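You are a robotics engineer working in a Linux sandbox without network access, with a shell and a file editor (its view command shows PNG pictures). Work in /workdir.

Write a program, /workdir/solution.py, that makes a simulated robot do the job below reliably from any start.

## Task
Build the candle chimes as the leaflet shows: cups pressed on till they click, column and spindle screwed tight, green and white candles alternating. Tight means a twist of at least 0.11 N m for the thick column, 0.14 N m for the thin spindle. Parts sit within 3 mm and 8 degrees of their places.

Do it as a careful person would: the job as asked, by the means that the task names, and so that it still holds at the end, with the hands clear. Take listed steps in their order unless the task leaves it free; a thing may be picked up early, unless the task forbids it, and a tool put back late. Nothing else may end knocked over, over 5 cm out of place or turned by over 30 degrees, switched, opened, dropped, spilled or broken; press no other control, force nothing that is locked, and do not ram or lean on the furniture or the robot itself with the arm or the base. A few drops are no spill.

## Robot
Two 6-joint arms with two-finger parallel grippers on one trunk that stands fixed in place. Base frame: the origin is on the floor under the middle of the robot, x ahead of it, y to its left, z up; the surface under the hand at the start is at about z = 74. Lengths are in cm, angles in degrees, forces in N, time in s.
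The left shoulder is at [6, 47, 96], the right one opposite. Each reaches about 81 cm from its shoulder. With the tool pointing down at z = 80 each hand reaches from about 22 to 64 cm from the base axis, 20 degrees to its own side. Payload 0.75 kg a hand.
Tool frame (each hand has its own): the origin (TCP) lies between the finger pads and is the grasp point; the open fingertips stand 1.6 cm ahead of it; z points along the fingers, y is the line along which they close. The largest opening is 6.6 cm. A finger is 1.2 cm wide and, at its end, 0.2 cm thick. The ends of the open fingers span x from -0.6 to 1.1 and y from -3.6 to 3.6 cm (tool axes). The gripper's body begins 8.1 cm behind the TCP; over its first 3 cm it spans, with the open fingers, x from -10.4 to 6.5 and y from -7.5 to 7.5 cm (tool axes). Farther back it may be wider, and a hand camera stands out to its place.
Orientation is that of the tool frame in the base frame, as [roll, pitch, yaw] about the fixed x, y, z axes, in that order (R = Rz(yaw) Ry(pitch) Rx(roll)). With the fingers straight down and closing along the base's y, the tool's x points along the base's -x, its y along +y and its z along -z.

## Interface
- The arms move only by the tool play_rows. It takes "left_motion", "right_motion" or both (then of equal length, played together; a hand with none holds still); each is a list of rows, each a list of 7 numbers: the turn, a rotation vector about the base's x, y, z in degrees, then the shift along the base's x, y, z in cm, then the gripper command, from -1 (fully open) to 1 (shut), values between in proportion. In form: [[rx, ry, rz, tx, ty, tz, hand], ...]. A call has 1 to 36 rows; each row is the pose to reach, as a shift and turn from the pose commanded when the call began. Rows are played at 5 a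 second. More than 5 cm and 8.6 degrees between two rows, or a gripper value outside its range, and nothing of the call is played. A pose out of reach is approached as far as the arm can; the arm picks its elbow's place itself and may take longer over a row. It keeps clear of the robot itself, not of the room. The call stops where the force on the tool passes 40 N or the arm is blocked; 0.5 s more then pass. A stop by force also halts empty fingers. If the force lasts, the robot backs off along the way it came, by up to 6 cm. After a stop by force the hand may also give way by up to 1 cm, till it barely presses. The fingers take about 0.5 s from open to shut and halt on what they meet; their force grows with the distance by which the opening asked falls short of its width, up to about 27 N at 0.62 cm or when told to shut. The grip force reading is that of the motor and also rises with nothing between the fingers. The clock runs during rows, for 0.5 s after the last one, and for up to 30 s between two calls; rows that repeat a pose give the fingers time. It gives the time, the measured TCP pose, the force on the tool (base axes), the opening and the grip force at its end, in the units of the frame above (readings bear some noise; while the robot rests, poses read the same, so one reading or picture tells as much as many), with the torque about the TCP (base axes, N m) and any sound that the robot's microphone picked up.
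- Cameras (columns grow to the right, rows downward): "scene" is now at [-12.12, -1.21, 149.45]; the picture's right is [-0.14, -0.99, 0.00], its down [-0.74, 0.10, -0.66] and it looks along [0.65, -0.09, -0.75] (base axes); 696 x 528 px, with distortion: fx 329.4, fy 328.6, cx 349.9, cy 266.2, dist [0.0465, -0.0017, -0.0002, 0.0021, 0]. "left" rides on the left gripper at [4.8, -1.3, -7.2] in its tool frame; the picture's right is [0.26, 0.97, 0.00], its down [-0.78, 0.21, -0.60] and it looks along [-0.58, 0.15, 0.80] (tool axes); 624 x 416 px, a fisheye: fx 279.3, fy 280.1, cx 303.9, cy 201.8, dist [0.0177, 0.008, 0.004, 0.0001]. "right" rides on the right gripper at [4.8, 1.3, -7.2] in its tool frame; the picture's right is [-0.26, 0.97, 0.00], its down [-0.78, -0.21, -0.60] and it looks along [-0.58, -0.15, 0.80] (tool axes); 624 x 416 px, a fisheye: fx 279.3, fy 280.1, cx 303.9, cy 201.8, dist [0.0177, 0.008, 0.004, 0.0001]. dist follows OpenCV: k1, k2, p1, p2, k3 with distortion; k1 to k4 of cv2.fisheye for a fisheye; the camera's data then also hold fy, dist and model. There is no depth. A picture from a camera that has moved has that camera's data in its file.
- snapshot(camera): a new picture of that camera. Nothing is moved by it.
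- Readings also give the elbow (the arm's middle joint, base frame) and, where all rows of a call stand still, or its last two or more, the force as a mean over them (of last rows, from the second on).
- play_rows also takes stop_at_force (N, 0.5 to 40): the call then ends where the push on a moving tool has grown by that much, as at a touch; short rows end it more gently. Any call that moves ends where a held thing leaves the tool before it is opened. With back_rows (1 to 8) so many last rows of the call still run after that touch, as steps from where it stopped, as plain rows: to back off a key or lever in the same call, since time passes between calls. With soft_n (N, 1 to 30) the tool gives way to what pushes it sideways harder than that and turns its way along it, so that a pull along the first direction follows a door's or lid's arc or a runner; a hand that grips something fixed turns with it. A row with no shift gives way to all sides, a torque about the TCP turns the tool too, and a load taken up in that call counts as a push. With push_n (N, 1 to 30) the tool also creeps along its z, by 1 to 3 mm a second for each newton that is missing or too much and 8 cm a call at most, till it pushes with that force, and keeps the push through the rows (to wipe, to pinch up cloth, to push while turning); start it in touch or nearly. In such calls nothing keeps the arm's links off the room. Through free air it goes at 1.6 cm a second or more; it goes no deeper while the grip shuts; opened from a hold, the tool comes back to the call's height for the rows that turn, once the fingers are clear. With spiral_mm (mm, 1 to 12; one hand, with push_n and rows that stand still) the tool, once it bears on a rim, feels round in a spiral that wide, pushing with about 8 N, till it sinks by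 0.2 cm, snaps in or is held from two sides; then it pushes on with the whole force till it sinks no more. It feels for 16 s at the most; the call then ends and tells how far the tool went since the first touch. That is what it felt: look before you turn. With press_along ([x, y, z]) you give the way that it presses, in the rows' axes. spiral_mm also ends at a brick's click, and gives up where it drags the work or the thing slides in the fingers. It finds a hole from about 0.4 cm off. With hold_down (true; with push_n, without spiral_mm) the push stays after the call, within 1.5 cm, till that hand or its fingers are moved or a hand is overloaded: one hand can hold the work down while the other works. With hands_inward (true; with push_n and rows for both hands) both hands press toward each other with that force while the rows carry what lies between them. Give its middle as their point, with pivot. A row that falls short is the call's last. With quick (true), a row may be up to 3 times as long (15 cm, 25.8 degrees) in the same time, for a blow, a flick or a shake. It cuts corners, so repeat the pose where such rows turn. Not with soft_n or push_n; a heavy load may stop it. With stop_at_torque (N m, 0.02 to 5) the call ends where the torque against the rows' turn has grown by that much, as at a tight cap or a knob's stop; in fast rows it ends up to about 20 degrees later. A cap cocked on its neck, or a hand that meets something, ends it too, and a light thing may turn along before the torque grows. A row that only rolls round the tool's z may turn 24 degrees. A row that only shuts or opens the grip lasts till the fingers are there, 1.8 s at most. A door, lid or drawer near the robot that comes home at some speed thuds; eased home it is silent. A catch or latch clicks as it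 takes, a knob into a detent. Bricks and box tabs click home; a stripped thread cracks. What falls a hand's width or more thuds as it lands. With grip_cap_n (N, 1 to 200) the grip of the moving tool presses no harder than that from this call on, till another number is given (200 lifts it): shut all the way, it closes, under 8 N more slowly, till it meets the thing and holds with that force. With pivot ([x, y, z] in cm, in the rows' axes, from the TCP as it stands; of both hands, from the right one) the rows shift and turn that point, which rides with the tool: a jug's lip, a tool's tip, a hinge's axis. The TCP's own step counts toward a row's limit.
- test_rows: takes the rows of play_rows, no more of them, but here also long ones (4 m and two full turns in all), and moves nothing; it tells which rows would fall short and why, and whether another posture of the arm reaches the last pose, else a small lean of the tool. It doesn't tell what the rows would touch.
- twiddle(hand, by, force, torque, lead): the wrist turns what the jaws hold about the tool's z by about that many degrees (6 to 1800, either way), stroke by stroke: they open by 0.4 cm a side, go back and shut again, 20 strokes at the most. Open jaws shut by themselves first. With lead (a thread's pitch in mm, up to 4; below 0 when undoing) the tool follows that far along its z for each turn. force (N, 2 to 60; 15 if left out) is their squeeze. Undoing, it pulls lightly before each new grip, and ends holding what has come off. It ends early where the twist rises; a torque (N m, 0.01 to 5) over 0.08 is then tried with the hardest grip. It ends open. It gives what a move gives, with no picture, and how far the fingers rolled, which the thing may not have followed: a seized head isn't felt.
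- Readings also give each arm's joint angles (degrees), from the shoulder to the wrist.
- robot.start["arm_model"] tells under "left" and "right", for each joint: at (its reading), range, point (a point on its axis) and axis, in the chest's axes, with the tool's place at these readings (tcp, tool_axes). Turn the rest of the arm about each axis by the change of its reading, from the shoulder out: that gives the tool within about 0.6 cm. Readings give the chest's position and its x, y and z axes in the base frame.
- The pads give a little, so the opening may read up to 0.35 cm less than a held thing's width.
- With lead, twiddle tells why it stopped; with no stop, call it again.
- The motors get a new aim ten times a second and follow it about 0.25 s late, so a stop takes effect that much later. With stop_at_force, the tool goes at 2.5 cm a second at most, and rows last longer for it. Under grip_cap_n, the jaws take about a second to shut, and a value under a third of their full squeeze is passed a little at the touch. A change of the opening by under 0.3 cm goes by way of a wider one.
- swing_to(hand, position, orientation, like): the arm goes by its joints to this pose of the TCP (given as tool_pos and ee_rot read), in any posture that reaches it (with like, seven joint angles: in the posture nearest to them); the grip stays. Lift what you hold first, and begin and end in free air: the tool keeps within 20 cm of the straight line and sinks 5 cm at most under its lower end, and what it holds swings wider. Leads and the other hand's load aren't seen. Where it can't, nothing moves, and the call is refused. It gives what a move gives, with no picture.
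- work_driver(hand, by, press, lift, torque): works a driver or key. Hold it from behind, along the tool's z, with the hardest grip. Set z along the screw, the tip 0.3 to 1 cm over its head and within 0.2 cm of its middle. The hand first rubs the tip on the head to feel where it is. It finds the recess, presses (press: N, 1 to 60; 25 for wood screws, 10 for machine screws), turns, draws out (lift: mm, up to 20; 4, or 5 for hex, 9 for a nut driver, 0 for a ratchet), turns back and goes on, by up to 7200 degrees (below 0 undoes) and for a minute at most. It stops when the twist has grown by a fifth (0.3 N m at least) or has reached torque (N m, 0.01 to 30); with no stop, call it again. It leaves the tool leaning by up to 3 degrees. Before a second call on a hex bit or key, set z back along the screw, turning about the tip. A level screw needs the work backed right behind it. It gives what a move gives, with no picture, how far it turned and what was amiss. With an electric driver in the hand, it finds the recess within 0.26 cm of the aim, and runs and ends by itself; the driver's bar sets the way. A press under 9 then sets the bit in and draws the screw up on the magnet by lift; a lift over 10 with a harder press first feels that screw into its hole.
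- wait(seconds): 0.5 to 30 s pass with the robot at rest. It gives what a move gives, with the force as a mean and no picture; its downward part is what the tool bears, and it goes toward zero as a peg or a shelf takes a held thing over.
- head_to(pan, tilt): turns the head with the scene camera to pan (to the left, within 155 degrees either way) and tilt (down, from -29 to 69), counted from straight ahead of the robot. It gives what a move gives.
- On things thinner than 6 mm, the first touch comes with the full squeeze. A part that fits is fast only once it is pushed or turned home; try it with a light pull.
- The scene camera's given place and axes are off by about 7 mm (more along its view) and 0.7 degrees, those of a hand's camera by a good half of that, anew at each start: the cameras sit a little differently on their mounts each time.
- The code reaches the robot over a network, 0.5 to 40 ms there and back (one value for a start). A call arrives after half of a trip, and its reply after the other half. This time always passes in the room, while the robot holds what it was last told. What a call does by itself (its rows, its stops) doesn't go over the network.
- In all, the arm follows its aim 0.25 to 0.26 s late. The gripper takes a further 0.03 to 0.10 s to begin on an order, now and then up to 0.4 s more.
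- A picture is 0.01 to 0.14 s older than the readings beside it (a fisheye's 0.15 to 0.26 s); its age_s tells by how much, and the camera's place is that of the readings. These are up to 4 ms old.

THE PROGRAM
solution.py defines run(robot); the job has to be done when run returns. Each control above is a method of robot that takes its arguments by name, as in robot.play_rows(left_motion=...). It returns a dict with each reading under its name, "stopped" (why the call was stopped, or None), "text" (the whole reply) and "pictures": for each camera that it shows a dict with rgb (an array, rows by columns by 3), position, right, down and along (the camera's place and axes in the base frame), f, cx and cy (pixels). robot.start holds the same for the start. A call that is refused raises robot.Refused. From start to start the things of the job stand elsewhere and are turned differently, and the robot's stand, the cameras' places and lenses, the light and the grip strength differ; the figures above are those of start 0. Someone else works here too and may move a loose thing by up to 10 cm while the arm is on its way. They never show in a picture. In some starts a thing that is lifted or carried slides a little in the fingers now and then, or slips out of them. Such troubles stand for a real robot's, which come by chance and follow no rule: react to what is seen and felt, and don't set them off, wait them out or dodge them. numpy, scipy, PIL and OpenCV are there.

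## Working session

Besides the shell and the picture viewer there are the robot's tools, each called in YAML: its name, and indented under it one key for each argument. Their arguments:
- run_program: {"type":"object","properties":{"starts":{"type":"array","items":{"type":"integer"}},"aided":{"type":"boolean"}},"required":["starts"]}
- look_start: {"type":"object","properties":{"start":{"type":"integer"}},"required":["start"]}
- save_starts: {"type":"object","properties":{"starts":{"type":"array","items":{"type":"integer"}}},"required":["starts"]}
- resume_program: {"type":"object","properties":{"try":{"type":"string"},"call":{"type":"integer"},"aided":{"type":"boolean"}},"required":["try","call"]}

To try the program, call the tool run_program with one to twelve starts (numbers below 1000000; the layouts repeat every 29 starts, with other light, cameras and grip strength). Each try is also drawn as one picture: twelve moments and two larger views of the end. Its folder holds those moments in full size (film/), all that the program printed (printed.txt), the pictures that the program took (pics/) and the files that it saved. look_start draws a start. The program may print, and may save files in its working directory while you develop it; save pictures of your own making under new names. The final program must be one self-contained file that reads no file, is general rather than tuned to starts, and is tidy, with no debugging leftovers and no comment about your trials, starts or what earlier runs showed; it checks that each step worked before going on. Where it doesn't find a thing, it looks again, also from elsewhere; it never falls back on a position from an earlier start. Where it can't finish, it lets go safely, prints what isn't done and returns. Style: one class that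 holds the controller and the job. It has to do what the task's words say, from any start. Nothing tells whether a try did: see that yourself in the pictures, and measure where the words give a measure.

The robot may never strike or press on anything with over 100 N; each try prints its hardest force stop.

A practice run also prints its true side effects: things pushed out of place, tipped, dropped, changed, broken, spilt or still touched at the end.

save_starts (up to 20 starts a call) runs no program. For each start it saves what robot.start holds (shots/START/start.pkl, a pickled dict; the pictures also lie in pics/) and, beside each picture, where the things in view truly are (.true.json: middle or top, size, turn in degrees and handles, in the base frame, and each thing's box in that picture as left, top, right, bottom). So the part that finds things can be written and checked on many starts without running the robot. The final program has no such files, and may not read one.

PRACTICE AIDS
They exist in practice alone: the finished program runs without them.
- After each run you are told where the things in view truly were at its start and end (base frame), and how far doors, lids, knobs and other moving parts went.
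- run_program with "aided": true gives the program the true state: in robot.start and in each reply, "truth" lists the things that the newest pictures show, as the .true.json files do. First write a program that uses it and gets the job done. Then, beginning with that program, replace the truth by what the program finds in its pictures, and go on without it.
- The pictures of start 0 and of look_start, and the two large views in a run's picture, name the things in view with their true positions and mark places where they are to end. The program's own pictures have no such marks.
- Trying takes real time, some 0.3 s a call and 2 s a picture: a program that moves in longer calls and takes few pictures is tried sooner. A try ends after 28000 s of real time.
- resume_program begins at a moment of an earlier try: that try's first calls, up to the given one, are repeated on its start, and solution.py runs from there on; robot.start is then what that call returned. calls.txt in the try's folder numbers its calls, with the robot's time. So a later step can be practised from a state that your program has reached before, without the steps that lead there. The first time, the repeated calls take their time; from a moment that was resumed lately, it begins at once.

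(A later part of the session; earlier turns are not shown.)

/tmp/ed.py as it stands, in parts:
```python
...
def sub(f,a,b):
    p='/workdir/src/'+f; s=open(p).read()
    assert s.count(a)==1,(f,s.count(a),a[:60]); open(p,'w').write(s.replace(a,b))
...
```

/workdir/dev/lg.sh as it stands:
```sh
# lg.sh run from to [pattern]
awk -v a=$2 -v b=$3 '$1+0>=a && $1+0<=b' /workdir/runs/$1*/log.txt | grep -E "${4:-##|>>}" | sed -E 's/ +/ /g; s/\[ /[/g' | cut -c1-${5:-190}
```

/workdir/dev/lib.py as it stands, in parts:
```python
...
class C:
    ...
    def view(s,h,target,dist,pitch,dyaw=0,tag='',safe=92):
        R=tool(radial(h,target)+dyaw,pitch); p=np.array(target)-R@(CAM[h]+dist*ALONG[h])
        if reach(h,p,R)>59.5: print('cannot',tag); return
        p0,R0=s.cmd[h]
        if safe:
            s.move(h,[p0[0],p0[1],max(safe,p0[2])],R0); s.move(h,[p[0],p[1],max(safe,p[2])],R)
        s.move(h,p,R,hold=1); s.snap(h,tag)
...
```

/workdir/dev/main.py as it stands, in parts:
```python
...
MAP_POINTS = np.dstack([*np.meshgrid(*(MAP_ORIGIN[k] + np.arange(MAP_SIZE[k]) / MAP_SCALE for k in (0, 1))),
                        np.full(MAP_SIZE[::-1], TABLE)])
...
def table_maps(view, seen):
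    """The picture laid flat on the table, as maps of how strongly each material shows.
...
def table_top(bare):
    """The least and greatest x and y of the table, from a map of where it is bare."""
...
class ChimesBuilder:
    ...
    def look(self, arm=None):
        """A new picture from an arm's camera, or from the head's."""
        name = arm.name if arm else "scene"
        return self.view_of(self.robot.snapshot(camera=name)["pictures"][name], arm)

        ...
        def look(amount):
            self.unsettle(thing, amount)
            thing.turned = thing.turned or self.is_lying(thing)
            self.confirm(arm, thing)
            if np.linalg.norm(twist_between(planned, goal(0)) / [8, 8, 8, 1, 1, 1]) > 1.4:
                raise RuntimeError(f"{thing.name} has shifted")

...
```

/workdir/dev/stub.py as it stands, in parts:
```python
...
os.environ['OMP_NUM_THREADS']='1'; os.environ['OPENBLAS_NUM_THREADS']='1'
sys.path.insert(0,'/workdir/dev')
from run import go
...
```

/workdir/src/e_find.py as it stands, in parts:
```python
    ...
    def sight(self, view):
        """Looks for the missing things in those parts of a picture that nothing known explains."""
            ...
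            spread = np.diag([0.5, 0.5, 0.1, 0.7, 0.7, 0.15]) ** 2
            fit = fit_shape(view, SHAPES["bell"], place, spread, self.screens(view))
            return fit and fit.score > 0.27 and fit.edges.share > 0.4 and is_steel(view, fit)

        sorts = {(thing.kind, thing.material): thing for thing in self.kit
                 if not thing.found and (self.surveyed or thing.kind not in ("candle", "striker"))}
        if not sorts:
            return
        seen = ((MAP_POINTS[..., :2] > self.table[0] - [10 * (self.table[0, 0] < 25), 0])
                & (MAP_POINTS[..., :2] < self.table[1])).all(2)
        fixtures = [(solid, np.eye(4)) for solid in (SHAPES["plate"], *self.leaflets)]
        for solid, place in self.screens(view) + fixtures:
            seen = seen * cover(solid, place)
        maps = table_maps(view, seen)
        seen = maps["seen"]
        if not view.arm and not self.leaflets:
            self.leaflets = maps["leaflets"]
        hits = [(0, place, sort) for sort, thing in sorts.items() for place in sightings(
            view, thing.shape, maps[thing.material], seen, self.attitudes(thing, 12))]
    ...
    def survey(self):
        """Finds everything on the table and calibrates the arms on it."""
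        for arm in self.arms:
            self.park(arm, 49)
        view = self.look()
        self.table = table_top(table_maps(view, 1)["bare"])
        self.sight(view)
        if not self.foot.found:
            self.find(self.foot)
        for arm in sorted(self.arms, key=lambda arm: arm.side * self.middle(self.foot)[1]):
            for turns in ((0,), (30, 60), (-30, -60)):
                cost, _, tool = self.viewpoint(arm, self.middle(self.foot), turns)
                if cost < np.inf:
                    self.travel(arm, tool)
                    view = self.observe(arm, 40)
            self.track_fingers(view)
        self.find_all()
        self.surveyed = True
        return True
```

```bash
cd /workdir; export OMP_NUM_THREADS=1; cat > /tmp/e.py <<'E'
import sys; sys.path.insert(0,'/workdir/dev')
from ed import *
sub('e_find.py','''        seen = ((MAP_POINTS[..., :2] > self.table[0] - [10 * (self.table[0, 0] < 25), 0])
                & (MAP_POINTS[..., :2] < self.table[1])).all(2)
''','''        if not view.arm:
            self.table = table_top(table_maps(view, 1)["bare"])
        # The robot's plate may hide the table's near edge from the head.
        beyond = 10 if self.table[0, 0] < 26 else 1.5 if view.arm else 0
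        seen = ((MAP_POINTS[..., :2] > self.table[0] - [beyond, 0])
                & (MAP_POINTS[..., :2] < self.table[1])).all(2)
''')
sub('e_find.py','''        view = self.look()
        self.table = table_top(table_maps(view, 1)["bare"])
        self.sight(view)
''','''        self.sight(self.look())
''')
E
python3 /tmp/e.py; sh dev/build.sh; sed -n '/def survey/,$p' src/e_find.py; cat dev/stub.py; cat solution.py; cat dev/harness.py
```

```text
    def survey(self):
        """Finds everything on the table and calibrates the arms on it."""
        for arm in self.arms:
            self.park(arm, 49)
        self.sight(self.look())
        if not self.foot.found:
            self.find(self.foot)
        for arm in sorted(self.arms, key=lambda arm: arm.side * self.middle(self.foot)[1]):
            for turns in ((0,), (30, 60), (-30, -60)):
                cost, _, tool = self.viewpoint(arm, self.middle(self.foot), turns)
                if cost < np.inf:
                    self.travel(arm, tool)
                    view = self.observe(arm, 40)
            self.track_fingers(view)
        self.find_all()
        self.surveyed = True
        return True
import os,sys
os.environ['OMP_NUM_THREADS']='1'; os.environ['OPENBLAS_NUM_THREADS']='1'
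sys.path.insert(0,'/workdir/dev')
from run import go
def run(robot): go(robot)
import os,sys
os.environ['OMP_NUM_THREADS']='1'; os.environ['OPENBLAS_NUM_THREADS']='1'
sys.path.insert(0,'/workdir/dev')
from run import go
def run(robot): go(robot,stop=1,limit=260)
import sys,pickle,time,os,copy
sys.path.insert(0,'/workdir/dev')
import main
from main import *
np.set_printoptions(precision=2,suppress=True,linewidth=200)
KIND={'chimes foot':'foot','candle cup':'cup','bell':'bell','thick column':'column','thin spindle':'spindle','green chime candle':'candle','white chime candle':'candle','clover striker':'striker','fan wheel':'wheel','bell bar':'bar'}
LOG=None
def log(*a):
    global LOG
    if LOG is None: LOG=open('log.txt','w')
    print(*a,file=LOG,flush=True)
class Spy:
    def __init__(s,r): s.r=r; s.start=r.start; s.Refused=r.Refused; s.n=0; s.truth=r.start.get('truth'); s.calls=[]; s.loud=True; s.limit=1e9
    def __getattr__(s,k):
        def f(**kw):
            r=getattr(s.r,k)(**kw); s.n+=1; s.truth=r.get('truth')
            s.calls.append((s.n,k,kw,{a:b for a,b in r.items() if a not in('pictures',)}))
            if r.get('time',0)>s.limit or os.path.exists('/workdir/STOP'): print('LIMIT'); raise KeyboardInterrupt
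            e=[l for l in r['text'].split('\n') if not l.startswith(('time','left_','right_','chest','head','left joints','right joints','truth','taken','stops so far'))]
            if e:
                log(s.n,'  >>',e)
                if s.loud: print(s.n,'  >>',e)
            return r
        return f
class Dev(ChimesBuilder):
    def __init__(s,robot,ckpt=None):
        spy=Spy(robot); s.cur=None; os.makedirs('ov',exist_ok=True)
        if ckpt:
            d=pickle.load(open(ckpt,'rb')); spy.n=d.pop('n'); s.__dict__.update(d); s.robot=spy; s.__dict__.setdefault('leaflets',[])
            for x in s.seats: x.final=True
            for t in s.kit: t.shape=SHAPES[t.kind]; vars(t).update({k:v for k,v in vars(PARTS[t.kind]).items() if k!='material'})
        else: super().__init__(spy)
    def state(s):
        d={k:v for k,v in s.__dict__.items() if k not in('robot','cur')}; d['n']=s.robot.n
        sh=[t.shape for t in s.kit]
        for t in s.kit: t.shape=None
        b=pickle.dumps(d)
        for t,x in zip(s.kit,sh): t.shape=x
        return b
    def ckpt(s,tag=''):
        open(f'ck_{s.robot.n}.pkl','wb').write(s.state()); log('CKPT',s.robot.n,tag,s.reading['time'])
    def flush(s):
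        if s.cur is not None: cv2.imwrite(f'ov/{s.cur.n:04d}.jpg',s.cur.ov[::-1,::-1,::-1] if s.cur.arm else s.cur.ov[...,::-1],[1,92])
        s.cur=None
    def view_of(s,picture,arm):
        s.flush(); v=super().view_of(picture,arm); v.n=s.robot.n; v.ov=cv2.resize(v.rgb,None,fx=2,fy=2,interpolation=cv2.INTER_CUBIC); s.cur=v
        cov=s.covariance; s.covariance=np.float32(cov)
        pickle.dump((s.state(),dict(picture,rgb=cv2.imencode('.png',picture['rgb'])[1]),arm and arm.name,s.robot.truth),open(f'ov/{v.n:04d}.pkl','wb')); s.covariance=cov
        return v
    def true(s,thing):
        m=carry(s.where(thing),thing.shape.middle)
        c=[t for t in (s.robot.truth or []) if KIND.get(t['name'])==thing.kind]
        return min(c,key=lambda t:np.linalg.norm(m-t['centre']),default=None)
    def cmp(s,thing):
        W=s.where(thing); m=carry(W,thing.shape.middle); t=s.true(thing)
        return f"{thing.name} est {m} yaw {heading(W[:2,0]):.1f} lean {lean(W):.1f}"+(f" | true {t['centre']} {t['yaw']} {t['tilt']}" if t else '')
    def match(s,view,item,solid,place,*a,**k):
        f=super().match(view,item,solid,place,*a,**k)
        if f: f.item=item
        return f
    def learn(s,view,f):
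        super().learn(view,f)
        if f:
            item=f.item
            for u in project(view,carry(s.where(item) if hasattr(item,'kind') and f.good else f.pose,f.edges.points)): cv2.circle(view.ov,(int(u[0]*2+1),int(u[1]*2+1)),1,(0,0,255) if f.good else (255,0,0),-1)
            log(view.n,'  fit','ok ' if f.good else 'BAD','sc %.2f sur %.1f vis %.2f d %.0f'%(f.score,f.surprise,f.edges.share,np.linalg.norm(f.pose[:3,3]-view.pose[:3,3])),f.twist,s.cmp(item) if hasattr(item,'kind') else 'finger')
        return f
    def finish(s):
        s.flush(); pickle.dump(s.robot.calls,open('calls.pkl','wb'))
```

run_program:
  starts: [110,112,113,114,115,116,117,118,119,120,121,122]
  aided: true

```text
start 110: the program ran to its end; ended at 265 s after 93 calls; force stops 0; side effects: none; picture: runs/051_start110/film.png
truly, at the start (base frame, cm): chimes foot middle [25.4, 19.8, 75.1], turned -27.0 degrees; green chime candle middle [50.0, 38.1, 77.6], turned -81.0 degrees; white chime candle middle [50.8, 33.2, 77.6], turned -81.0 degrees; green chime candle middle [51.6, 28.3, 77.6], turned -81.0 degrees; white chime candle middle [52.4, 23.3, 77.6], turned -81.0 degrees; bell bar middle [27.8, -7.7, 74.9], turned 5.0 degrees; bell middle [22.3, -34.5, 75.3], turned 53.0 degrees; bell middle [31.6, -29.0, 75.3], turned 30.0 degrees; fan wheel middle [49.8, -33.9, 75.7], turned -163.0 degrees; clover striker middle [49.0, -5.2, 79.0], turned -72.0 degrees; clover striker middle [50.7, -11.0, 79.0], turned -72.0 degrees; candle cup middle [27.1, 3.0, 75.4], turned 169.0 degrees; candle cup middle [44.0, 36.6, 75.4], turned 149.0 degrees; candle cup middle [24.8, 41.9, 75.4], turned -96.0 degrees; candle cup middle [42.9, 21.3, 75.4], turned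 -47.0 degrees; thick column middle [21.9, 35.0, 77.8], turned 45.0 degrees
truly, at the end (base frame, cm): chimes foot middle [25.4, 19.8, 75.1], turned -27.0 degrees; green chime candle middle [50.0, 38.1, 77.6], turned -81.0 degrees; white chime candle middle [50.8, 33.2, 77.6], turned -81.0 degrees; green chime candle middle [51.6, 28.3, 77.6], turned -81.0 degrees; white chime candle middle [52.4, 23.3, 77.6], turned -81.0 degrees; bell bar middle [27.8, -7.7, 74.9], turned 5.0 degrees; bell middle [22.3, -34.5, 75.3], turned 53.0 degrees; bell middle [31.6, -29.0, 75.3], turned 30.0 degrees; fan wheel middle [49.8, -33.9, 75.7], turned -163.0 degrees; clover striker middle [49.0, -5.2, 79.0], turned -72.0 degrees; clover striker middle [50.7, -11.0, 79.0], turned -72.0 degrees; candle cup middle [27.1, 3.0, 75.4], turned 169.0 degrees; candle cup middle [44.0, 36.6, 75.4], turned 149.0 degrees; candle cup middle [24.8, 41.9, 75.4], turned -96.0 degrees; candle cup middle [42.9, 21.3, 75.4], turned -47.0 degrees; thick column middle [21.9, 35.0, 77.8], turned 45.0 degrees
LIMIT
 [] cpu 37

start 112: the program ran to its end; ended at 82 s after 27 calls; force stops 0; side effects: none; picture: runs/051_start112/film.png
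truly, at the start (base frame, cm): chimes foot middle [57.4, -3.3, 75.1], turned -26.0 degrees; green chime candle middle [47.3, 27.1, 77.6], turned -89.0 degrees; white chime candle middle [47.4, 22.1, 77.6], turned -89.0 degrees; green chime candle middle [47.5, 17.1, 77.6], turned -89.0 degrees; white chime candle middle [47.6, 12.1, 77.6], turned -89.0 degrees; bell bar middle [34.9, -4.1, 74.9], turned -44.0 degrees; bell middle [38.9, -28.5, 75.3], turned -129.0 degrees; bell middle [56.3, -25.3, 75.3], turned 23.0 degrees; fan wheel middle [60.4, -47.5, 75.7], turned -180.0 degrees; clover striker middle [62.4, -19.4, 79.0], turned -82.0 degrees; clover striker middle [63.2, -25.5, 79.0], turned -82.0 degrees; candle cup middle [53.9, 31.5, 75.4], turned 47.0 degrees; candle cup middle [43.5, 36.6, 75.4], turned -118.0 degrees; candle cup middle [58.7, 11.2, 75.4], turned 95.0 degrees; candle cup middle [61.9, 43.8, 75.4], turned 0.0 degrees; thick column middle [34.7, 3.8, 77.8], turned -10.0 degrees
truly, at the end (base frame, cm): chimes foot middle [57.4, -3.3, 75.1], turned -26.0 degrees; green chime candle middle [47.3, 27.1, 77.6], turned -89.0 degrees; white chime candle middle [47.4, 22.1, 77.6], turned -89.0 degrees; green chime candle middle [47.5, 17.1, 77.6], turned -89.0 degrees; white chime candle middle [47.6, 12.1, 77.6], turned -89.0 degrees; bell bar middle [34.9, -4.1, 74.9], turned -44.0 degrees; bell middle [38.9, -28.5, 75.3], turned -129.0 degrees; bell middle [56.3, -25.3, 75.3], turned 23.0 degrees; fan wheel middle [60.4, -47.5, 75.7], turned -180.0 degrees; clover striker middle [62.4, -19.4, 79.0], turned -82.0 degrees; clover striker middle [63.2, -25.5, 79.0], turned -82.0 degrees; candle cup middle [53.9, 31.5, 75.4], turned 47.0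 degrees; candle cup middle [43.5, 36.6, 75.4], turned -118.0 degrees; candle cup middle [58.7, 11.2, 75.4], turned 95.0 degrees; candle cup middle [61.9, 43.8, 75.4], turned 0.0 degrees; thick column middle [34.7, 3.8, 77.8], turned -10.0 degrees
27:survey [] cpu 17

start 113: the program ran to its end; ended at 82 s after 27 calls; force stops 0; side effects: none; picture: runs/051_start113/film.png
truly, at the start (base frame, cm): chimes foot middle [52.5, 3.8, 75.1], turned -175.0 degrees; green chime candle middle [57.1, 32.1, 77.6], turned -97.0 degrees; white chime candle middle [56.5, 27.1, 77.6], turned -97.0 degrees; green chime candle middle [55.9, 22.1, 77.6], turned -97.0 degrees; white chime candle middle [55.3, 17.2, 77.6], turned -97.0 degrees; bell bar middle [35.4, -16.2, 76.1], turned -116.0 degrees; bell middle [41.3, -32.6, 75.3], turned -142.0 degrees; bell middle [32.4, 5.9, 75.3], turned 68.0 degrees; fan wheel middle [58.8, -48.5, 75.7], turned -126.0 degrees; clover striker middle [54.6, -24.7, 79.0], turned -75.0 degrees; clover striker middle [56.1, -30.6, 79.0], turned -75.0 degrees; candle cup middle [46.7, 23.5, 75.4], turned 24.0 degrees; candle cup middle [48.6, 33.5, 75.4], turned 153.0 degrees; candle cup middle [53.9, -17.5, 75.4], turned -128.0 degrees; candle cup middle [30.0, 19.5, 75.4], turned 76.0 degrees; thick column middle [62.0, 17.4, 77.8], turned 65.0 degrees
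truly, at the end (base frame, cm): chimes foot middle [52.5, 3.8, 75.1], turned -175.0 degrees; green chime candle middle [57.1, 32.1, 77.6], turned -97.0 degrees; white chime candle middle [56.5, 27.1, 77.6], turned -97.0 degrees; green chime candle middle [55.9, 22.1, 77.6], turned -97.0 degrees; white chime candle middle [55.3, 17.2, 77.6], turned -97.0 degrees; bell bar middle [35.4, -16.2, 76.1], turned -116.0 degrees; bell middle [41.3, -32.6, 75.3], turned -142.0 degrees; bell middle [32.4, 5.9, 75.3], turned 68.0 degrees; fan wheel middle [58.8, -48.5, 75.7], turned -126.0 degrees; clover striker middle [54.6, -24.7, 79.0], turned -75.0 degrees; clover striker middle [56.1, -30.6, 79.0], turned -75.0 degrees; candle cup middle [46.7, 23.5, 75.4], turned 24.0 degrees; candle cup middle [48.6, 33.5, 75.4], turned 153.0 degrees; candle cup middle [53.9, -17.5, 75.4], turned -128.0 degrees; candle cup middle [30.0, 19.5, 75.4], turned 76.0 degrees; thick column middle [62.0, 17.4, 77.8], turned 65.0 degrees
27:survey [] cpu 16

start 114: the program ran to its end; ended at 92 s after 31 calls; force stops 0; side effects: none; picture: runs/051_start114/film.png
truly, at the start (base frame, cm): chimes foot middle [55.1, 3.7, 75.1], turned 149.0 degrees; green chime candle middle [52.7, 42.1, 77.6], turned -81.0 degrees; white chime candle middle [53.4, 37.2, 77.6], turned -81.0 degrees; green chime candle middle [54.2, 32.2, 77.6], turned -81.0 degrees; white chime candle middle [54.9, 27.3, 77.6], turned -81.0 degrees; bell bar middle [54.9, -27.6, 74.9], turned 150.0 degrees; bell middle [34.1, -27.7, 75.3], turned -6.0 degrees; bell middle [35.6, -7.7, 75.3], turned 23.0 degrees; fan wheel middle [42.1, -42.3, 75.7], turned 165.0 degrees; clover striker middle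 [57.3, -14.5, 79.0], turned -86.0 degrees; clover striker middle [57.7, -20.5, 79.0], turned -86.0 degrees; candle cup middle [33.9, 39.1, 75.4], turned -11.0 degrees; candle cup middle [25.6, 7.8, 75.4], turned 170.0 degrees; candle cup middle [32.7, 5.1, 75.4], turned 123.0 degrees; candle cup middle [74.5, 29.3, 75.4], turned 47.0 degrees; thick column middle [46.4, 20.2, 77.8], turned -140.0 degrees
truly, at the end (base frame, cm): chimes foot middle [55.1, 3.7, 75.1], turned 149.0 degrees; green chime candle middle [52.7, 42.1, 77.6], turned -81.0 degrees; white chime candle middle [53.4, 37.2, 77.6], turned -81.0 degrees; green chime candle middle [54.2, 32.2, 77.6], turned -81.0 degrees; white chime candle middle [54.9, 27.3, 77.6], turned -81.0 degrees; bell bar middle [54.9, -27.6, 74.9], turned 150.0 degrees; bell middle [34.1, -27.7, 75.3], turned -6.0 degrees; bell middle [35.6, -7.7, 75.3], turned 23.0 degrees; fan wheel middle [42.1, -42.3, 75.7], turned 165.0 degrees; clover striker middle [57.3, -14.5, 79.0], turned -86.0 degrees; clover striker middle [57.7, -20.5, 79.0], turned -86.0 degrees; candle cup middle [33.9, 39.1, 75.4], turned -11.0 degrees; candle cup middle [25.6, 7.8, 75.4], turned 170.0 degrees; candle cup middle [32.7, 5.1, 75.4], turned 123.0 degrees; candle cup middle [74.5, 29.3, 75.4], turned 47.0 degrees; thick column middle [46.4, 20.2, 77.8], turned -140.0 degrees
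31:survey [] cpu 19

start 115: the program ran to its end; ended at 106 s after 34 calls; force stops 0; side effects: none; picture: runs/051_start115/film.png
truly, at the start (base frame, cm): chimes foot middle [25.8, -4.9, 75.1], turned 35.0 degrees; green chime candle middle [37.4, 32.1, 77.6], turned -65.0 degrees; white chime candle middle [39.6, 27.6, 77.6], turned -65.0 degrees; green chime candle middle [41.7, 23.1, 77.6], turned -65.0 degrees; white chime candle middle [43.9, 18.6, 77.6], turned -65.0 degrees; bell bar middle [33.7, -23.1, 74.9], turned 107.0 degrees; bell middle [28.4, -32.8, 75.3], turned 96.0 degrees; bell middle [31.8, -43.0, 75.3], turned -110.0 degrees; fan wheel middle [49.6, -47.2, 75.7], turned 3.0 degrees; clover striker middle [49.4, -22.0, 79.0], turned -104.0 degrees; clover striker middle [47.8, -27.9, 79.0], turned -104.0 degrees; candle cup middle [47.1, -7.9, 75.4], turned -79.0 degrees; candle cup middle [24.6, 34.5, 75.4], turned -12.0 degrees; candle cup middle [54.5, -3.0, 75.4], turned 109.0 degrees; candle cup middle [28.2, 15.7, 75.4], turned -141.0 degrees; thick column middle [57.7, 11.8, 77.8], turned 40.0 degrees
truly, at the end (base frame, cm): chimes foot middle [25.8, -4.9, 75.1], turned 35.0 degrees; green chime candle middle [37.4, 32.1, 77.6], turned -65.0 degrees; white chime candle middle [39.6, 27.6, 77.6], turned -65.0 degrees; green chime candle middle [41.7, 23.1, 77.6], turned -65.0 degrees; white chime candle middle [43.9, 18.6, 77.6], turned -65.0 degrees; bell bar middle [33.7, -23.1, 74.9], turned 107.0 degrees; bell middle [28.4, -32.8, 75.3], turned 96.0 degrees; bell middle [31.8, -43.0, 75.3], turned -110.0 degrees; fan wheel middle [49.6, -47.2, 75.7], turned 3.0 degrees; clover striker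 middle [49.4, -22.0, 79.0], turned -104.0 degrees; clover striker middle [47.8, -27.9, 79.0], turned -104.0 degrees; candle cup middle [47.1, -7.9, 75.4], turned -79.0 degrees; candle cup middle [24.6, 34.5, 75.4], turned -12.0 degrees; candle cup middle [54.5, -3.0, 75.4], turned 109.0 degrees; candle cup middle [28.2, 15.7, 75.4], turned -141.0 degrees; thick column middle [57.7, 11.8, 77.8], turned 40.0 degrees
34:survey [] cpu 18

start 116: the program ran to its end; ended at 88 s after 29 calls; force stops 0; side effects: none; picture: runs/051_start116/film.png
truly, at the start (base frame, cm): chimes foot middle [38.9, -5.7, 75.1], turned -80.0 degrees; green chime candle middle [41.4, 27.6, 77.6], turned -103.0 degrees; white chime candle middle [40.4, 22.7, 77.6], turned -103.0 degrees; green chime candle middle [39.3, 17.8, 77.6], turned -103.0 degrees; white chime candle middle [38.2, 12.9, 77.6], turned -103.0 degrees; bell bar middle [58.5, -4.9, 74.9], turned -23.0 degrees; bell middle [25.5, -13.5, 75.3], turned -169.0 degrees; bell middle [62.7, -27.3, 75.3], turned -63.0 degrees; fan wheel middle [47.2, -44.7, 75.7], turned 172.0 degrees; clover striker middle [46.2, -21.0, 79.0], turned -87.0 degrees; clover striker middle [46.4, -27.1, 79.0], turned -87.0 degrees; candle cup middle [61.7, 1.5, 75.4], turned 8.0 degrees; candle cup middle [25.4, 31.1, 75.4], turned 167.0 degrees; candle cup middle [30.7, 7.8, 75.4], turned -4.0 degrees; candle cup middle [49.6, 22.0, 75.4], turned 1.0 degrees; thick column middle [32.2, 19.4, 77.8], turned -47.0 degrees
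truly, at the end (base frame, cm): chimes foot middle [38.9, -5.7, 75.1], turned -80.0 degrees; green chime candle middle [41.4, 27.6, 77.6], turned -103.0 degrees; white chime candle middle [40.4, 22.7, 77.6], turned -103.0 degrees; green chime candle middle [39.3, 17.8, 77.6], turned -103.0 degrees; white chime candle middle [38.2, 12.9, 77.6], turned -103.0 degrees; bell bar middle [58.5, -4.9, 74.9], turned -23.0 degrees; bell middle [25.5, -13.5, 75.3], turned -169.0 degrees; bell middle [62.7, -27.3, 75.3], turned -63.0 degrees; fan wheel middle [47.2, -44.7, 75.7], turned 172.0 degrees; clover striker middle [46.2, -21.0, 79.0], turned -87.0 degrees; clover striker middle [46.4, -27.1, 79.0], turned -87.0 degrees; candle cup middle [61.7, 1.5, 75.4], turned 8.0 degrees; candle cup middle [25.4, 31.1, 75.4], turned 167.0 degrees; candle cup middle [30.7, 7.8, 75.4], turned -4.0 degrees; candle cup middle [49.6, 22.0, 75.4], turned 1.0 degrees; thick column middle [32.2, 19.4, 77.8], turned -47.0 degrees
29:survey [] cpu 19

start 117: the program ran to its end; ended at 85 s after 27 calls; force stops 0; side effects: none; picture: runs/051_start117/film.png
truly, at the start (base frame, cm): chimes foot middle [43.2, -11.2, 75.1], turned 100.0 degrees; green chime candle middle [47.7, 20.2, 77.6], turned -102.0 degrees; white chime candle middle [46.6, 15.3, 77.6], turned -102.0 degrees; green chime candle middle [45.6, 10.4, 77.6], turned -102.0 degrees; white chime candle middle [44.5, 5.5, 77.6], turned -102.0 degrees; bell bar middle [28.7, -39.9, 74.9], turned -122.0 degrees; bell middle [31.3, -28.2, 75.3], turned 40.0 degrees; bell middle [29.5, -11.3, 75.3], turned 131.0 degrees; fan wheel middle [54.0, -41.3, 75.7], turned -106.0 degrees; clover striker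 middle [59.4, -15.4, 79.0], turned -80.0 degrees; clover striker middle [60.3, -21.4, 79.0], turned -80.0 degrees; candle cup middle [49.3, 30.3, 75.4], turned -38.0 degrees; candle cup middle [38.4, 10.2, 75.4], turned -167.0 degrees; candle cup middle [59.0, 6.2, 75.4], turned 16.0 degrees; candle cup middle [64.5, -3.1, 75.4], turned 169.0 degrees; thick column middle [62.1, 28.1, 77.8], turned -10.0 degrees
truly, at the end (base frame, cm): chimes foot middle [43.2, -11.2, 75.1], turned 100.0 degrees; green chime candle middle [47.7, 20.2, 77.6], turned -102.0 degrees; white chime candle middle [46.6, 15.3, 77.6], turned -102.0 degrees; green chime candle middle [45.6, 10.4, 77.6], turned -102.0 degrees; white chime candle middle [44.5, 5.5, 77.6], turned -102.0 degrees; bell bar middle [28.7, -39.9, 74.9], turned -122.0 degrees; bell middle [31.3, -28.2, 75.3], turned 40.0 degrees; bell middle [29.5, -11.3, 75.3], turned 131.0 degrees; fan wheel middle [54.0, -41.3, 75.7], turned -106.0 degrees; clover striker middle [59.4, -15.4, 79.0], turned -80.0 degrees; clover striker middle [60.3, -21.4, 79.0], turned -80.0 degrees; candle cup middle [49.3, 30.3, 75.4], turned -38.0 degrees; candle cup middle [38.4, 10.2, 75.4], turned -167.0 degrees; candle cup middle [59.0, 6.2, 75.4], turned 16.0 degrees; candle cup middle [64.5, -3.1, 75.4], turned 169.0 degrees; thick column middle [62.1, 28.1, 77.8], turned -10.0 degrees
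27:survey [] cpu 16

start 118: the program ran to its end; ended at 73 s after 24 calls; force stops 0; side effects: none; picture: runs/051_start118/film.png
truly, at the start (base frame, cm): chimes foot middle [38.1, -11.7, 75.1], turned 110.0 degrees; green chime candle middle [43.5, 17.1, 77.6], turned -98.0 degrees; white chime candle middle [42.8, 12.2, 77.6], turned -98.0 degrees; green chime candle middle [42.1, 7.2, 77.6], turned -98.0 degrees; white chime candle middle [41.5, 2.3, 77.6], turned -98.0 degrees; bell bar middle [35.0, -27.6, 76.0], turned -20.0 degrees; bell middle [51.6, -17.6, 75.3], turned -87.0 degrees; bell middle [51.6, -27.0, 75.3], turned 103.0 degrees; fan wheel middle [46.9, -53.2, 75.7], turned 133.0 degrees; clover striker middle [45.6, -27.8, 79.0], turned -91.0 degrees; clover striker middle [45.4, -33.9, 79.0], turned -91.0 degrees; candle cup middle [33.0, 14.3, 75.4], turned -130.0 degrees; candle cup middle [22.9, 5.3, 75.4], turned -133.0 degrees; candle cup middle [21.2, -4.8, 75.4], turned -110.0 degrees; candle cup middle [51.5, 8.0, 75.4], turned -64.0 degrees; thick column middle [58.1, 23.5, 77.8], turned 0.0 degrees
truly, at the end (base frame, cm): chimes foot middle [38.1, -11.7, 75.1], turned 110.0 degrees; green chime candle middle [43.5, 17.1, 77.6], turned -98.0 degrees; white chime candle middle [42.8, 12.2, 77.6], turned -98.0 degrees; green chime candle middle [42.1, 7.2, 77.6], turned -98.0 degrees; white chime candle middle [41.5, 2.3, 77.6], turned -98.0 degrees; bell bar middle [35.0, -27.6, 76.0], turned -20.0 degrees; bell middle [51.6, -17.6, 75.3], turned -87.0 degrees; bell middle [51.6, -27.0, 75.3], turned 103.0 degrees; fan wheel middle [46.9, -53.2, 75.7], turned 133.0 degrees; clover striker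 middle [45.6, -27.8, 79.0], turned -91.0 degrees; clover striker middle [45.4, -33.9, 79.0], turned -91.0 degrees; candle cup middle [33.0, 14.3, 75.4], turned -130.0 degrees; candle cup middle [22.9, 5.3, 75.4], turned -133.0 degrees; candle cup middle [21.2, -4.8, 75.4], turned -110.0 degrees; candle cup middle [51.5, 8.0, 75.4], turned -64.0 degrees; thick column middle [58.1, 23.5, 77.8], turned 0.0 degrees
24:survey [] cpu 16

start 119: the program ran to its end; ended at 96 s after 32 calls; force stops 0; side effects: none; picture: runs/051_start119/film.png
truly, at the start (base frame, cm): chimes foot middle [48.6, -13.2, 75.1], turned 98.0 degrees; green chime candle middle [55.5, 19.4, 77.6], turned -104.0 degrees; white chime candle middle [54.4, 14.6, 77.6], turned -104.0 degrees; green chime candle middle [53.2, 9.7, 77.6], turned -104.0 degrees; white chime candle middle [52.0, 4.9, 77.6], turned -104.0 degrees; bell bar middle [32.1, -4.1, 74.9], turned -16.0 degrees; bell middle [33.3, -41.4, 75.3], turned -126.0 degrees; bell middle [46.3, -42.8, 75.3], turned -77.0 degrees; fan wheel middle [41.4, -62.6, 75.7], turned -142.0 degrees; clover striker middle [58.9, -32.4, 79.0], turned -106.0 degrees; clover striker middle [57.2, -38.2, 79.0], turned -106.0 degrees; candle cup middle [34.7, -12.7, 75.4], turned -113.0 degrees; candle cup middle [61.7, -9.9, 75.4], turned -163.0 degrees; candle cup middle [36.3, 12.2, 75.4], turned 113.0 degrees; candle cup middle [31.0, 22.5, 75.4], turned -160.0 degrees; thick column middle [50.7, 34.3, 77.8], turned 103.0 degrees
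truly, at the end (base frame, cm): chimes foot middle [48.6, -13.2, 75.1], turned 98.0 degrees; green chime candle middle [55.5, 19.4, 77.6], turned -104.0 degrees; white chime candle middle [54.4, 14.6, 77.6], turned -104.0 degrees; green chime candle middle [53.2, 9.7, 77.6], turned -104.0 degrees; white chime candle middle [52.0, 4.9, 77.6], turned -104.0 degrees; bell bar middle [32.1, -4.1, 74.9], turned -16.0 degrees; bell middle [33.3, -41.4, 75.3], turned -126.0 degrees; bell middle [46.3, -42.8, 75.3], turned -77.0 degrees; fan wheel middle [41.4, -62.6, 75.7], turned -142.0 degrees; clover striker middle [58.9, -32.4, 79.0], turned -106.0 degrees; clover striker middle [57.2, -38.2, 79.0], turned -106.0 degrees; candle cup middle [34.7, -12.7, 75.4], turned -113.0 degrees; candle cup middle [61.7, -9.9, 75.4], turned -163.0 degrees; candle cup middle [36.3, 12.2, 75.4], turned 113.0 degrees; candle cup middle [31.0, 22.5, 75.4], turned -160.0 degrees; thick column middle [50.7, 34.3, 77.8], turned 103.0 degrees
32:survey [] cpu 21

start 120: the program ran to its end; ended at 87 s after 30 calls; force stops 0; side effects: none; picture: runs/051_start120/film.png
truly, at the start (base frame, cm): chimes foot middle [40.5, -6.4, 75.1], turned -117.0 degrees; green chime candle middle [44.5, 24.9, 77.6], turned -92.0 degrees; white chime candle middle [44.3, 19.9, 77.6], turned -92.0 degrees; green chime candle middle [44.2, 14.9, 77.6], turned -92.0 degrees; white chime candle middle [44.1, 9.9, 77.6], turned -92.0 degrees; bell bar middle [58.0, -37.5, 74.9], turned -152.0 degrees; bell middle [31.3, -23.3, 75.3], turned 131.0 degrees; bell middle [25.4, -9.6, 75.3], turned 129.0 degrees; fan wheel middle [43.1, -48.0, 75.7], turned -174.0 degrees; clover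 striker middle [49.9, -22.8, 79.0], turned -57.0 degrees; clover striker middle [53.1, -28.0, 79.0], turned -57.0 degrees; candle cup middle [36.1, 29.3, 75.4], turned -106.0 degrees; candle cup middle [28.8, 15.8, 75.4], turned 3.0 degrees; candle cup middle [58.6, -5.7, 75.4], turned 57.0 degrees; candle cup middle [52.2, 16.5, 75.4], turned -13.0 degrees; thick column middle [25.1, 0.7, 77.8], turned 102.0 degrees
truly, at the end (base frame, cm): chimes foot middle [40.5, -6.4, 75.1], turned -117.0 degrees; green chime candle middle [44.5, 24.9, 77.6], turned -92.0 degrees; white chime candle middle [44.3, 19.9, 77.6], turned -92.0 degrees; green chime candle middle [44.2, 14.9, 77.6], turned -92.0 degrees; white chime candle middle [44.1, 9.9, 77.6], turned -92.0 degrees; bell bar middle [58.0, -37.5, 74.9], turned -152.0 degrees; bell middle [31.3, -23.3, 75.3], turned 131.0 degrees; bell middle [25.4, -9.6, 75.3], turned 129.0 degrees; fan wheel middle [43.1, -48.0, 75.7], turned -174.0 degrees; clover striker middle [49.9, -22.8, 79.0], turned -57.0 degrees; clover striker middle [53.1, -28.0, 79.0], turned -57.0 degrees; candle cup middle [36.1, 29.3, 75.4], turned -106.0 degrees; candle cup middle [28.8, 15.8, 75.4], turned 3.0 degrees; candle cup middle [58.6, -5.7, 75.4], turned 57.0 degrees; candle cup middle [52.2, 16.5, 75.4], turned -13.0 degrees; thick column middle [25.1, 0.7, 77.8], turned 102.0 degrees
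30:survey [] cpu 17

start 121: the program ran to its end; ended at 85 s after 29 calls; force stops 0; side effects: none; picture: runs/051_start121/film.png
truly, at the start (base frame, cm): chimes foot middle [56.6, -8.0, 75.1], turned 6.0 degrees; green chime candle middle [59.2, 24.0, 77.6], turned -67.0 degrees; white chime candle middle [61.2, 19.4, 77.6], turned -67.0 degrees; green chime candle middle [63.2, 14.8, 77.6], turned -67.0 degrees; white chime candle middle [65.2, 10.2, 77.6], turned -67.0 degrees; bell bar middle [44.0, -21.1, 75.8], turned -78.0 degrees; bell middle [29.4, -18.1, 75.3], turned 15.0 degrees; bell middle [42.6, -4.3, 75.3], turned 88.0 degrees; fan wheel middle [50.1, -45.9, 75.7], turned 60.0 degrees; clover striker middle [63.6, -21.3, 79.0], turned -107.0 degrees; clover striker middle [61.8, -27.2, 79.0], turned -107.0 degrees; candle cup middle [35.7, 17.0, 75.4], turned 129.0 degrees; candle cup middle [38.5, 26.0, 75.4], turned -13.0 degrees; candle cup middle [34.6, -24.2, 75.4], turned -18.0 degrees; candle cup middle [53.9, 33.7, 75.4], turned 15.0 degrees; thick column middle [29.4, 27.2, 77.8], turned 154.0 degrees
truly, at the end (base frame, cm): chimes foot middle [56.6, -8.0, 75.1], turned 6.0 degrees; green chime candle middle [59.2, 24.0, 77.6], turned -67.0 degrees; white chime candle middle [61.2, 19.4, 77.6], turned -67.0 degrees; green chime candle middle [63.2, 14.8, 77.6], turned -67.0 degrees; white chime candle middle [65.2, 10.2, 77.6], turned -67.0 degrees; bell bar middle [44.0, -21.1, 75.8], turned -78.0 degrees; bell middle [29.4, -18.1, 75.3], turned 15.0 degrees; bell middle [42.6, -4.3, 75.3], turned 88.0 degrees; fan wheel middle [50.1, -45.9, 75.7], turned 60.0 degrees; clover striker middle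 [63.6, -21.3, 79.0], turned -107.0 degrees; clover striker middle [61.8, -27.2, 79.0], turned -107.0 degrees; candle cup middle [35.7, 17.0, 75.4], turned 129.0 degrees; candle cup middle [38.5, 26.0, 75.4], turned -13.0 degrees; candle cup middle [34.6, -24.2, 75.4], turned -18.0 degrees; candle cup middle [53.9, 33.7, 75.4], turned 15.0 degrees; thick column middle [29.4, 27.2, 77.8], turned 154.0 degrees
29:survey [] cpu 19

start 122: the program ran to its end; ended at 107 s after 36 calls; force stops 0; side effects: none; picture: runs/051_start122/film.png
truly, at the start (base frame, cm): chimes foot middle [41.1, -3.5, 75.1], turned 180.0 degrees; green chime candle middle [55.3, 25.2, 77.6], turned -88.0 degrees; white chime candle middle [55.4, 20.2, 77.6], turned -88.0 degrees; green chime candle middle [55.6, 15.2, 77.6], turned -88.0 degrees; white chime candle middle [55.7, 10.2, 77.6], turned -88.0 degrees; bell bar middle [41.6, -19.5, 76.1], turned 107.0 degrees; bell middle [60.1, -35.2, 75.3], turned 142.0 degrees; bell middle [34.5, -36.1, 75.3], turned -123.0 degrees; fan wheel middle [48.4, -54.1, 75.7], turned 22.0 degrees; clover striker middle [49.8, -26.2, 79.0], turned -73.0 degrees; clover striker middle [51.4, -32.1, 79.0], turned -73.0 degrees; candle cup middle [40.6, -31.0, 75.4], turned 169.0 degrees; candle cup middle [47.1, 15.8, 75.4], turned -36.0 degrees; candle cup middle [65.5, 9.4, 75.4], turned -61.0 degrees; candle cup middle [54.1, 0.6, 75.4], turned 71.0 degrees; thick column middle [37.5, 16.2, 77.8], turned 89.0 degrees
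truly, at the end (base frame, cm): chimes foot middle [41.1, -3.5, 75.1], turned 180.0 degrees; green chime candle middle [55.3, 25.2, 77.6], turned -88.0 degrees; white chime candle middle [55.4, 20.2, 77.6], turned -88.0 degrees; green chime candle middle [55.6, 15.2, 77.6], turned -88.0 degrees; white chime candle middle [55.7, 10.2, 77.6], turned -88.0 degrees; bell bar middle [41.6, -19.5, 76.1], turned 107.0 degrees; bell middle [60.1, -35.2, 75.3], turned 142.0 degrees; bell middle [34.5, -36.1, 75.3], turned -123.0 degrees; fan wheel middle [48.4, -54.1, 75.7], turned 22.0 degrees; clover striker middle [49.8, -26.2, 79.0], turned -73.0 degrees; clover striker middle [51.4, -32.1, 79.0], turned -73.0 degrees; candle cup middle [40.6, -31.0, 75.4], turned 169.0 degrees; candle cup middle [47.1, 15.8, 75.4], turned -36.0 degrees; candle cup middle [65.5, 9.4, 75.4], turned -61.0 degrees; candle cup middle [54.1, 0.6, 75.4], turned 71.0 degrees; thick column middle [37.5, 16.2, 77.8], turned 89.0 degrees
36:survey [] cpu 18
```

```bash
cd /workdir; export OMP_NUM_THREADS=1; sh dev/lg.sh 051_start110 0 100 '##|bell' 170 | grep -v 'sight 0s t=' | head -60
```

```text
6 ## sight 6s foot[28. 19.]0 cup[45. 20.]0 cup[46. 36.]0 cup[27. 41.]0 cup[29. 2.]0 column[24. 34.]0 bar[30. -9.]0 spindle[26. -23.]0 bell[59. 26.]0 bell[33. -31.]0 candl
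25 fit BAD sc 0.33 sur 11.2 vis 0.72 d 26 [-0.02 0.05 -0.07 -1.56 -1.13 -0.04] bell 1 est [56.84 27.01 75.34] yaw 0.0 lean 0.0 | true [31.6, -29.0, 75.3] 30.0 0
27 fit BAD sc 0.20 sur 5.5 vis 1.00 d 24 [0.02 -0.02 0.07 0.95 0.97 0.01] bell 1 est [56.81 27.02 75.34] yaw 0.0 lean 0.0 | true [31.6, -29.0, 75.3] 30.0 0
29 fit BAD sc 0.26 sur 9.1 vis 0.83 d 23 [-0. 0.04 0.08 -1.74 0.12 -0.01] bell 1 est [56.78 27.02 75.34] yaw 0.0 lean 0.0 | true [31.6, -29.0, 75.3] 30.0 0
29 ## lose bell 1 est [56.78 27.02 75.34] yaw 0.0 lean 0.0 | true [31.6, -29.0, 75.3] 30.0 0 t=77
32 ## sight 0s bell[58. 22.]0 t=87
34 fit ok sc 0.36 sur 8.1 vis 1.00 d 24 [0.03 -0.01 0.08 1.51 0.68 -0.01] bell 1 est [59.61 22.38 75.34] yaw 0.0 lean 0.0 | true [31.6, -29.0, 75.3] 30.0 0
36 fit BAD sc 0.33 sur 0.4 vis 1.00 d 24 [-0.01 0.05 -0.03 0.04 -0. -0.12] bell 1 est [59.58 22.4 75.34] yaw 0.0 lean 0.0 | true [31.6, -29.0, 75.3] 30.0 0
36 ## lose bell 1 est [59.58 22.4 75.34] yaw 0.0 lean 0.0 | true [31.6, -29.0, 75.3] 30.0 0 t=98
39 ## sight 1s bell[22. -34.]0 t=106
42 fit BAD sc 0.34 sur 0.3 vis 1.00 d 24 [0. 0.01 -0.01 -0.12 -0.23 -0.03] bell 1 est [22.58 -34.34 75.34] yaw 0.0 lean 0.0 | true [22.3, -34.5, 75.3] 53.0 0
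44 fit BAD sc 0.30 sur 0.3 vis 1.00 d 24 [-0.02 -0.02 -0. -0.1 -0.26 0.04] bell 1 est [22.57 -34.34 75.34] yaw 0.0 lean 0.0 | true [22.3, -34.5, 75.3] 53.0 0
44 fit ok sc 0.59 sur 0.2 vis 1.00 d 30 [-0.02 0. 0.01 0.16 0.17 -0.03] bell 2 est [31.78 -29.18 75.34] yaw 0.0 lean 0.0 | true [31.6, -29.0, 75.3] 30.0 0
44 ## lose bell 1 est [22.56 -34.34 75.34] yaw 0.0 lean 0.0 | true [22.3, -34.5, 75.3] 53.0 0 t=124
54 fit ok sc 0.57 sur 0.6 vis 1.00 d 31 [0.05 0.01 0. -0.09 0.1 0.04] bell 2 est [31.71 -29.2 75.34] yaw 0.0 lean 0.0 | true [31.6, -29.0, 75.3] 30.0 0
56 fit ok sc 0.56 sur 0.1 vis 0.18 d 22 [0.03 0.03 -0. -0.02 0.03 -0. ] bell 2 est [31.72 -29.19 75.34] yaw 0.0 lean 0.0 | true [31.6, -29.0, 75.3] 30.0 0
58 fit ok sc 0.63 sur 2.1 vis 0.18 d 31 [-0.17 -0.05 -0.08 0.17 -0.17 -0.11] bell 2 est [31.74 -29.22 75.34] yaw 0.0 lean 0.0 | true [31.6, -29.0, 75.3] 30.0 0
61 ## sight 0s bell[67. -11.]0 t=177
63 fit BAD sc 0.23 sur 5.7 vis 1.00 d 34 [0.02 -0.03 0.02 0.13 1.24 -0.02] bell 1 est [67.19 -11.02 75.34] yaw 0.0 lean 0.0 | true [31.6, -29.0, 75.3] 30.0 0
65 fit BAD sc 0.25 sur 3.5 vis 1.00 d 33 [0.01 -0.01 0.02 0.44 0.86 -0.05] bell 1 est [67.19 -11.04 75.34] yaw 0.0 lean 0.0 | true [31.6, -29.0, 75.3] 30.0 0
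65 ## lose bell 1 est [67.19 -11.04 75.34] yaw 0.0 lean 0.0 | true [31.6, -29.0, 75.3] 30.0 0 t=189
69 ## sight 1s bell[58. 28.]0 t=203
71 fit BAD sc 0.24 sur 3.3 vis 1.00 d 24 [-0.02 0.01 -0. 0.85 -0.36 -0.02] bell 1 est [57.53 28.27 75.34] yaw 0.0 lean 0.0 | true [31.6, -29.0, 75.3] 30.0 0
73 fit BAD sc 0.24 sur 3.2 vis 1.00 d 24 [-0.01 0. -0. 0.88 -0.2 0.01] bell 1 est [57.53 28.26 75.34] yaw 0.0 lean 0.0 | true [31.6, -29.0, 75.3] 30.0 0
73 ## lose bell 1 est [57.53 28.26 75.34] yaw 0.0 lean 0.0 | true [31.6, -29.0, 75.3] 30.0 0 t=210
75 ## sight 1s bell[57. 24.]0 t=214
77 fit BAD sc 0.24 sur 5.8 vis 0.88 d 23 [-0.01 -0.02 -0.01 -1.22 -0.22 0.12] bell 1 est [57.08 24.02 75.34] yaw 0.0 lean 0.0 | true [31.6, -29.0, 75.3] 30.0 0
79 fit BAD sc 0.23 sur 8.1 vis 0.84 d 23 [-0. -0. -0.02 -1.04 -1.01 0.05] bell 1 est [57.08 24.02 75.34] yaw 0.0 lean 0.0 | true [31.6, -29.0, 75.3] 30.0 0
79 ## lose bell 1 est [57.08 24.02 75.34] yaw 0.0 lean 0.0 | true [31.6, -29.0, 75.3] 30.0 0 t=222
82 fit ok sc 0.74 sur 0.4 vis 1.00 d 26 [0.01 -0.02 -0.01 -0.01 0.06 0.03] bell 2 est [31.73 -29.17 75.34] yaw 0.0 lean 0.0 | true [31.6, -29.0, 75.3] 30.0 0
82 ## sight 1s bell[48. -41.]0 t=234
84 fit BAD sc 0.13 sur 6.1 vis 1.00 d 24 [-0.01 0.01 0. 0.77 0.97 0. ] bell 1 est [47.78 -40.81 75.34] yaw 0.0 lean 0.0 | true [31.6, -29.0, 75.3] 30.0 0
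86 fit BAD sc 0.11 sur 4.0 vis 1.00 d 24 [0. 0.01 -0.01 -0.86 0.54 0.01] bell 1 est [47.77 -40.79 75.34] yaw 0.0 lean 0.0 | true [31.6, -29.0, 75.3] 30.0 0
86 ## lose bell 1 est [47.77 -40.79 75.34] yaw 0.0 lean 0.0 | true [31.6, -29.0, 75.3] 30.0 0 t=242
```

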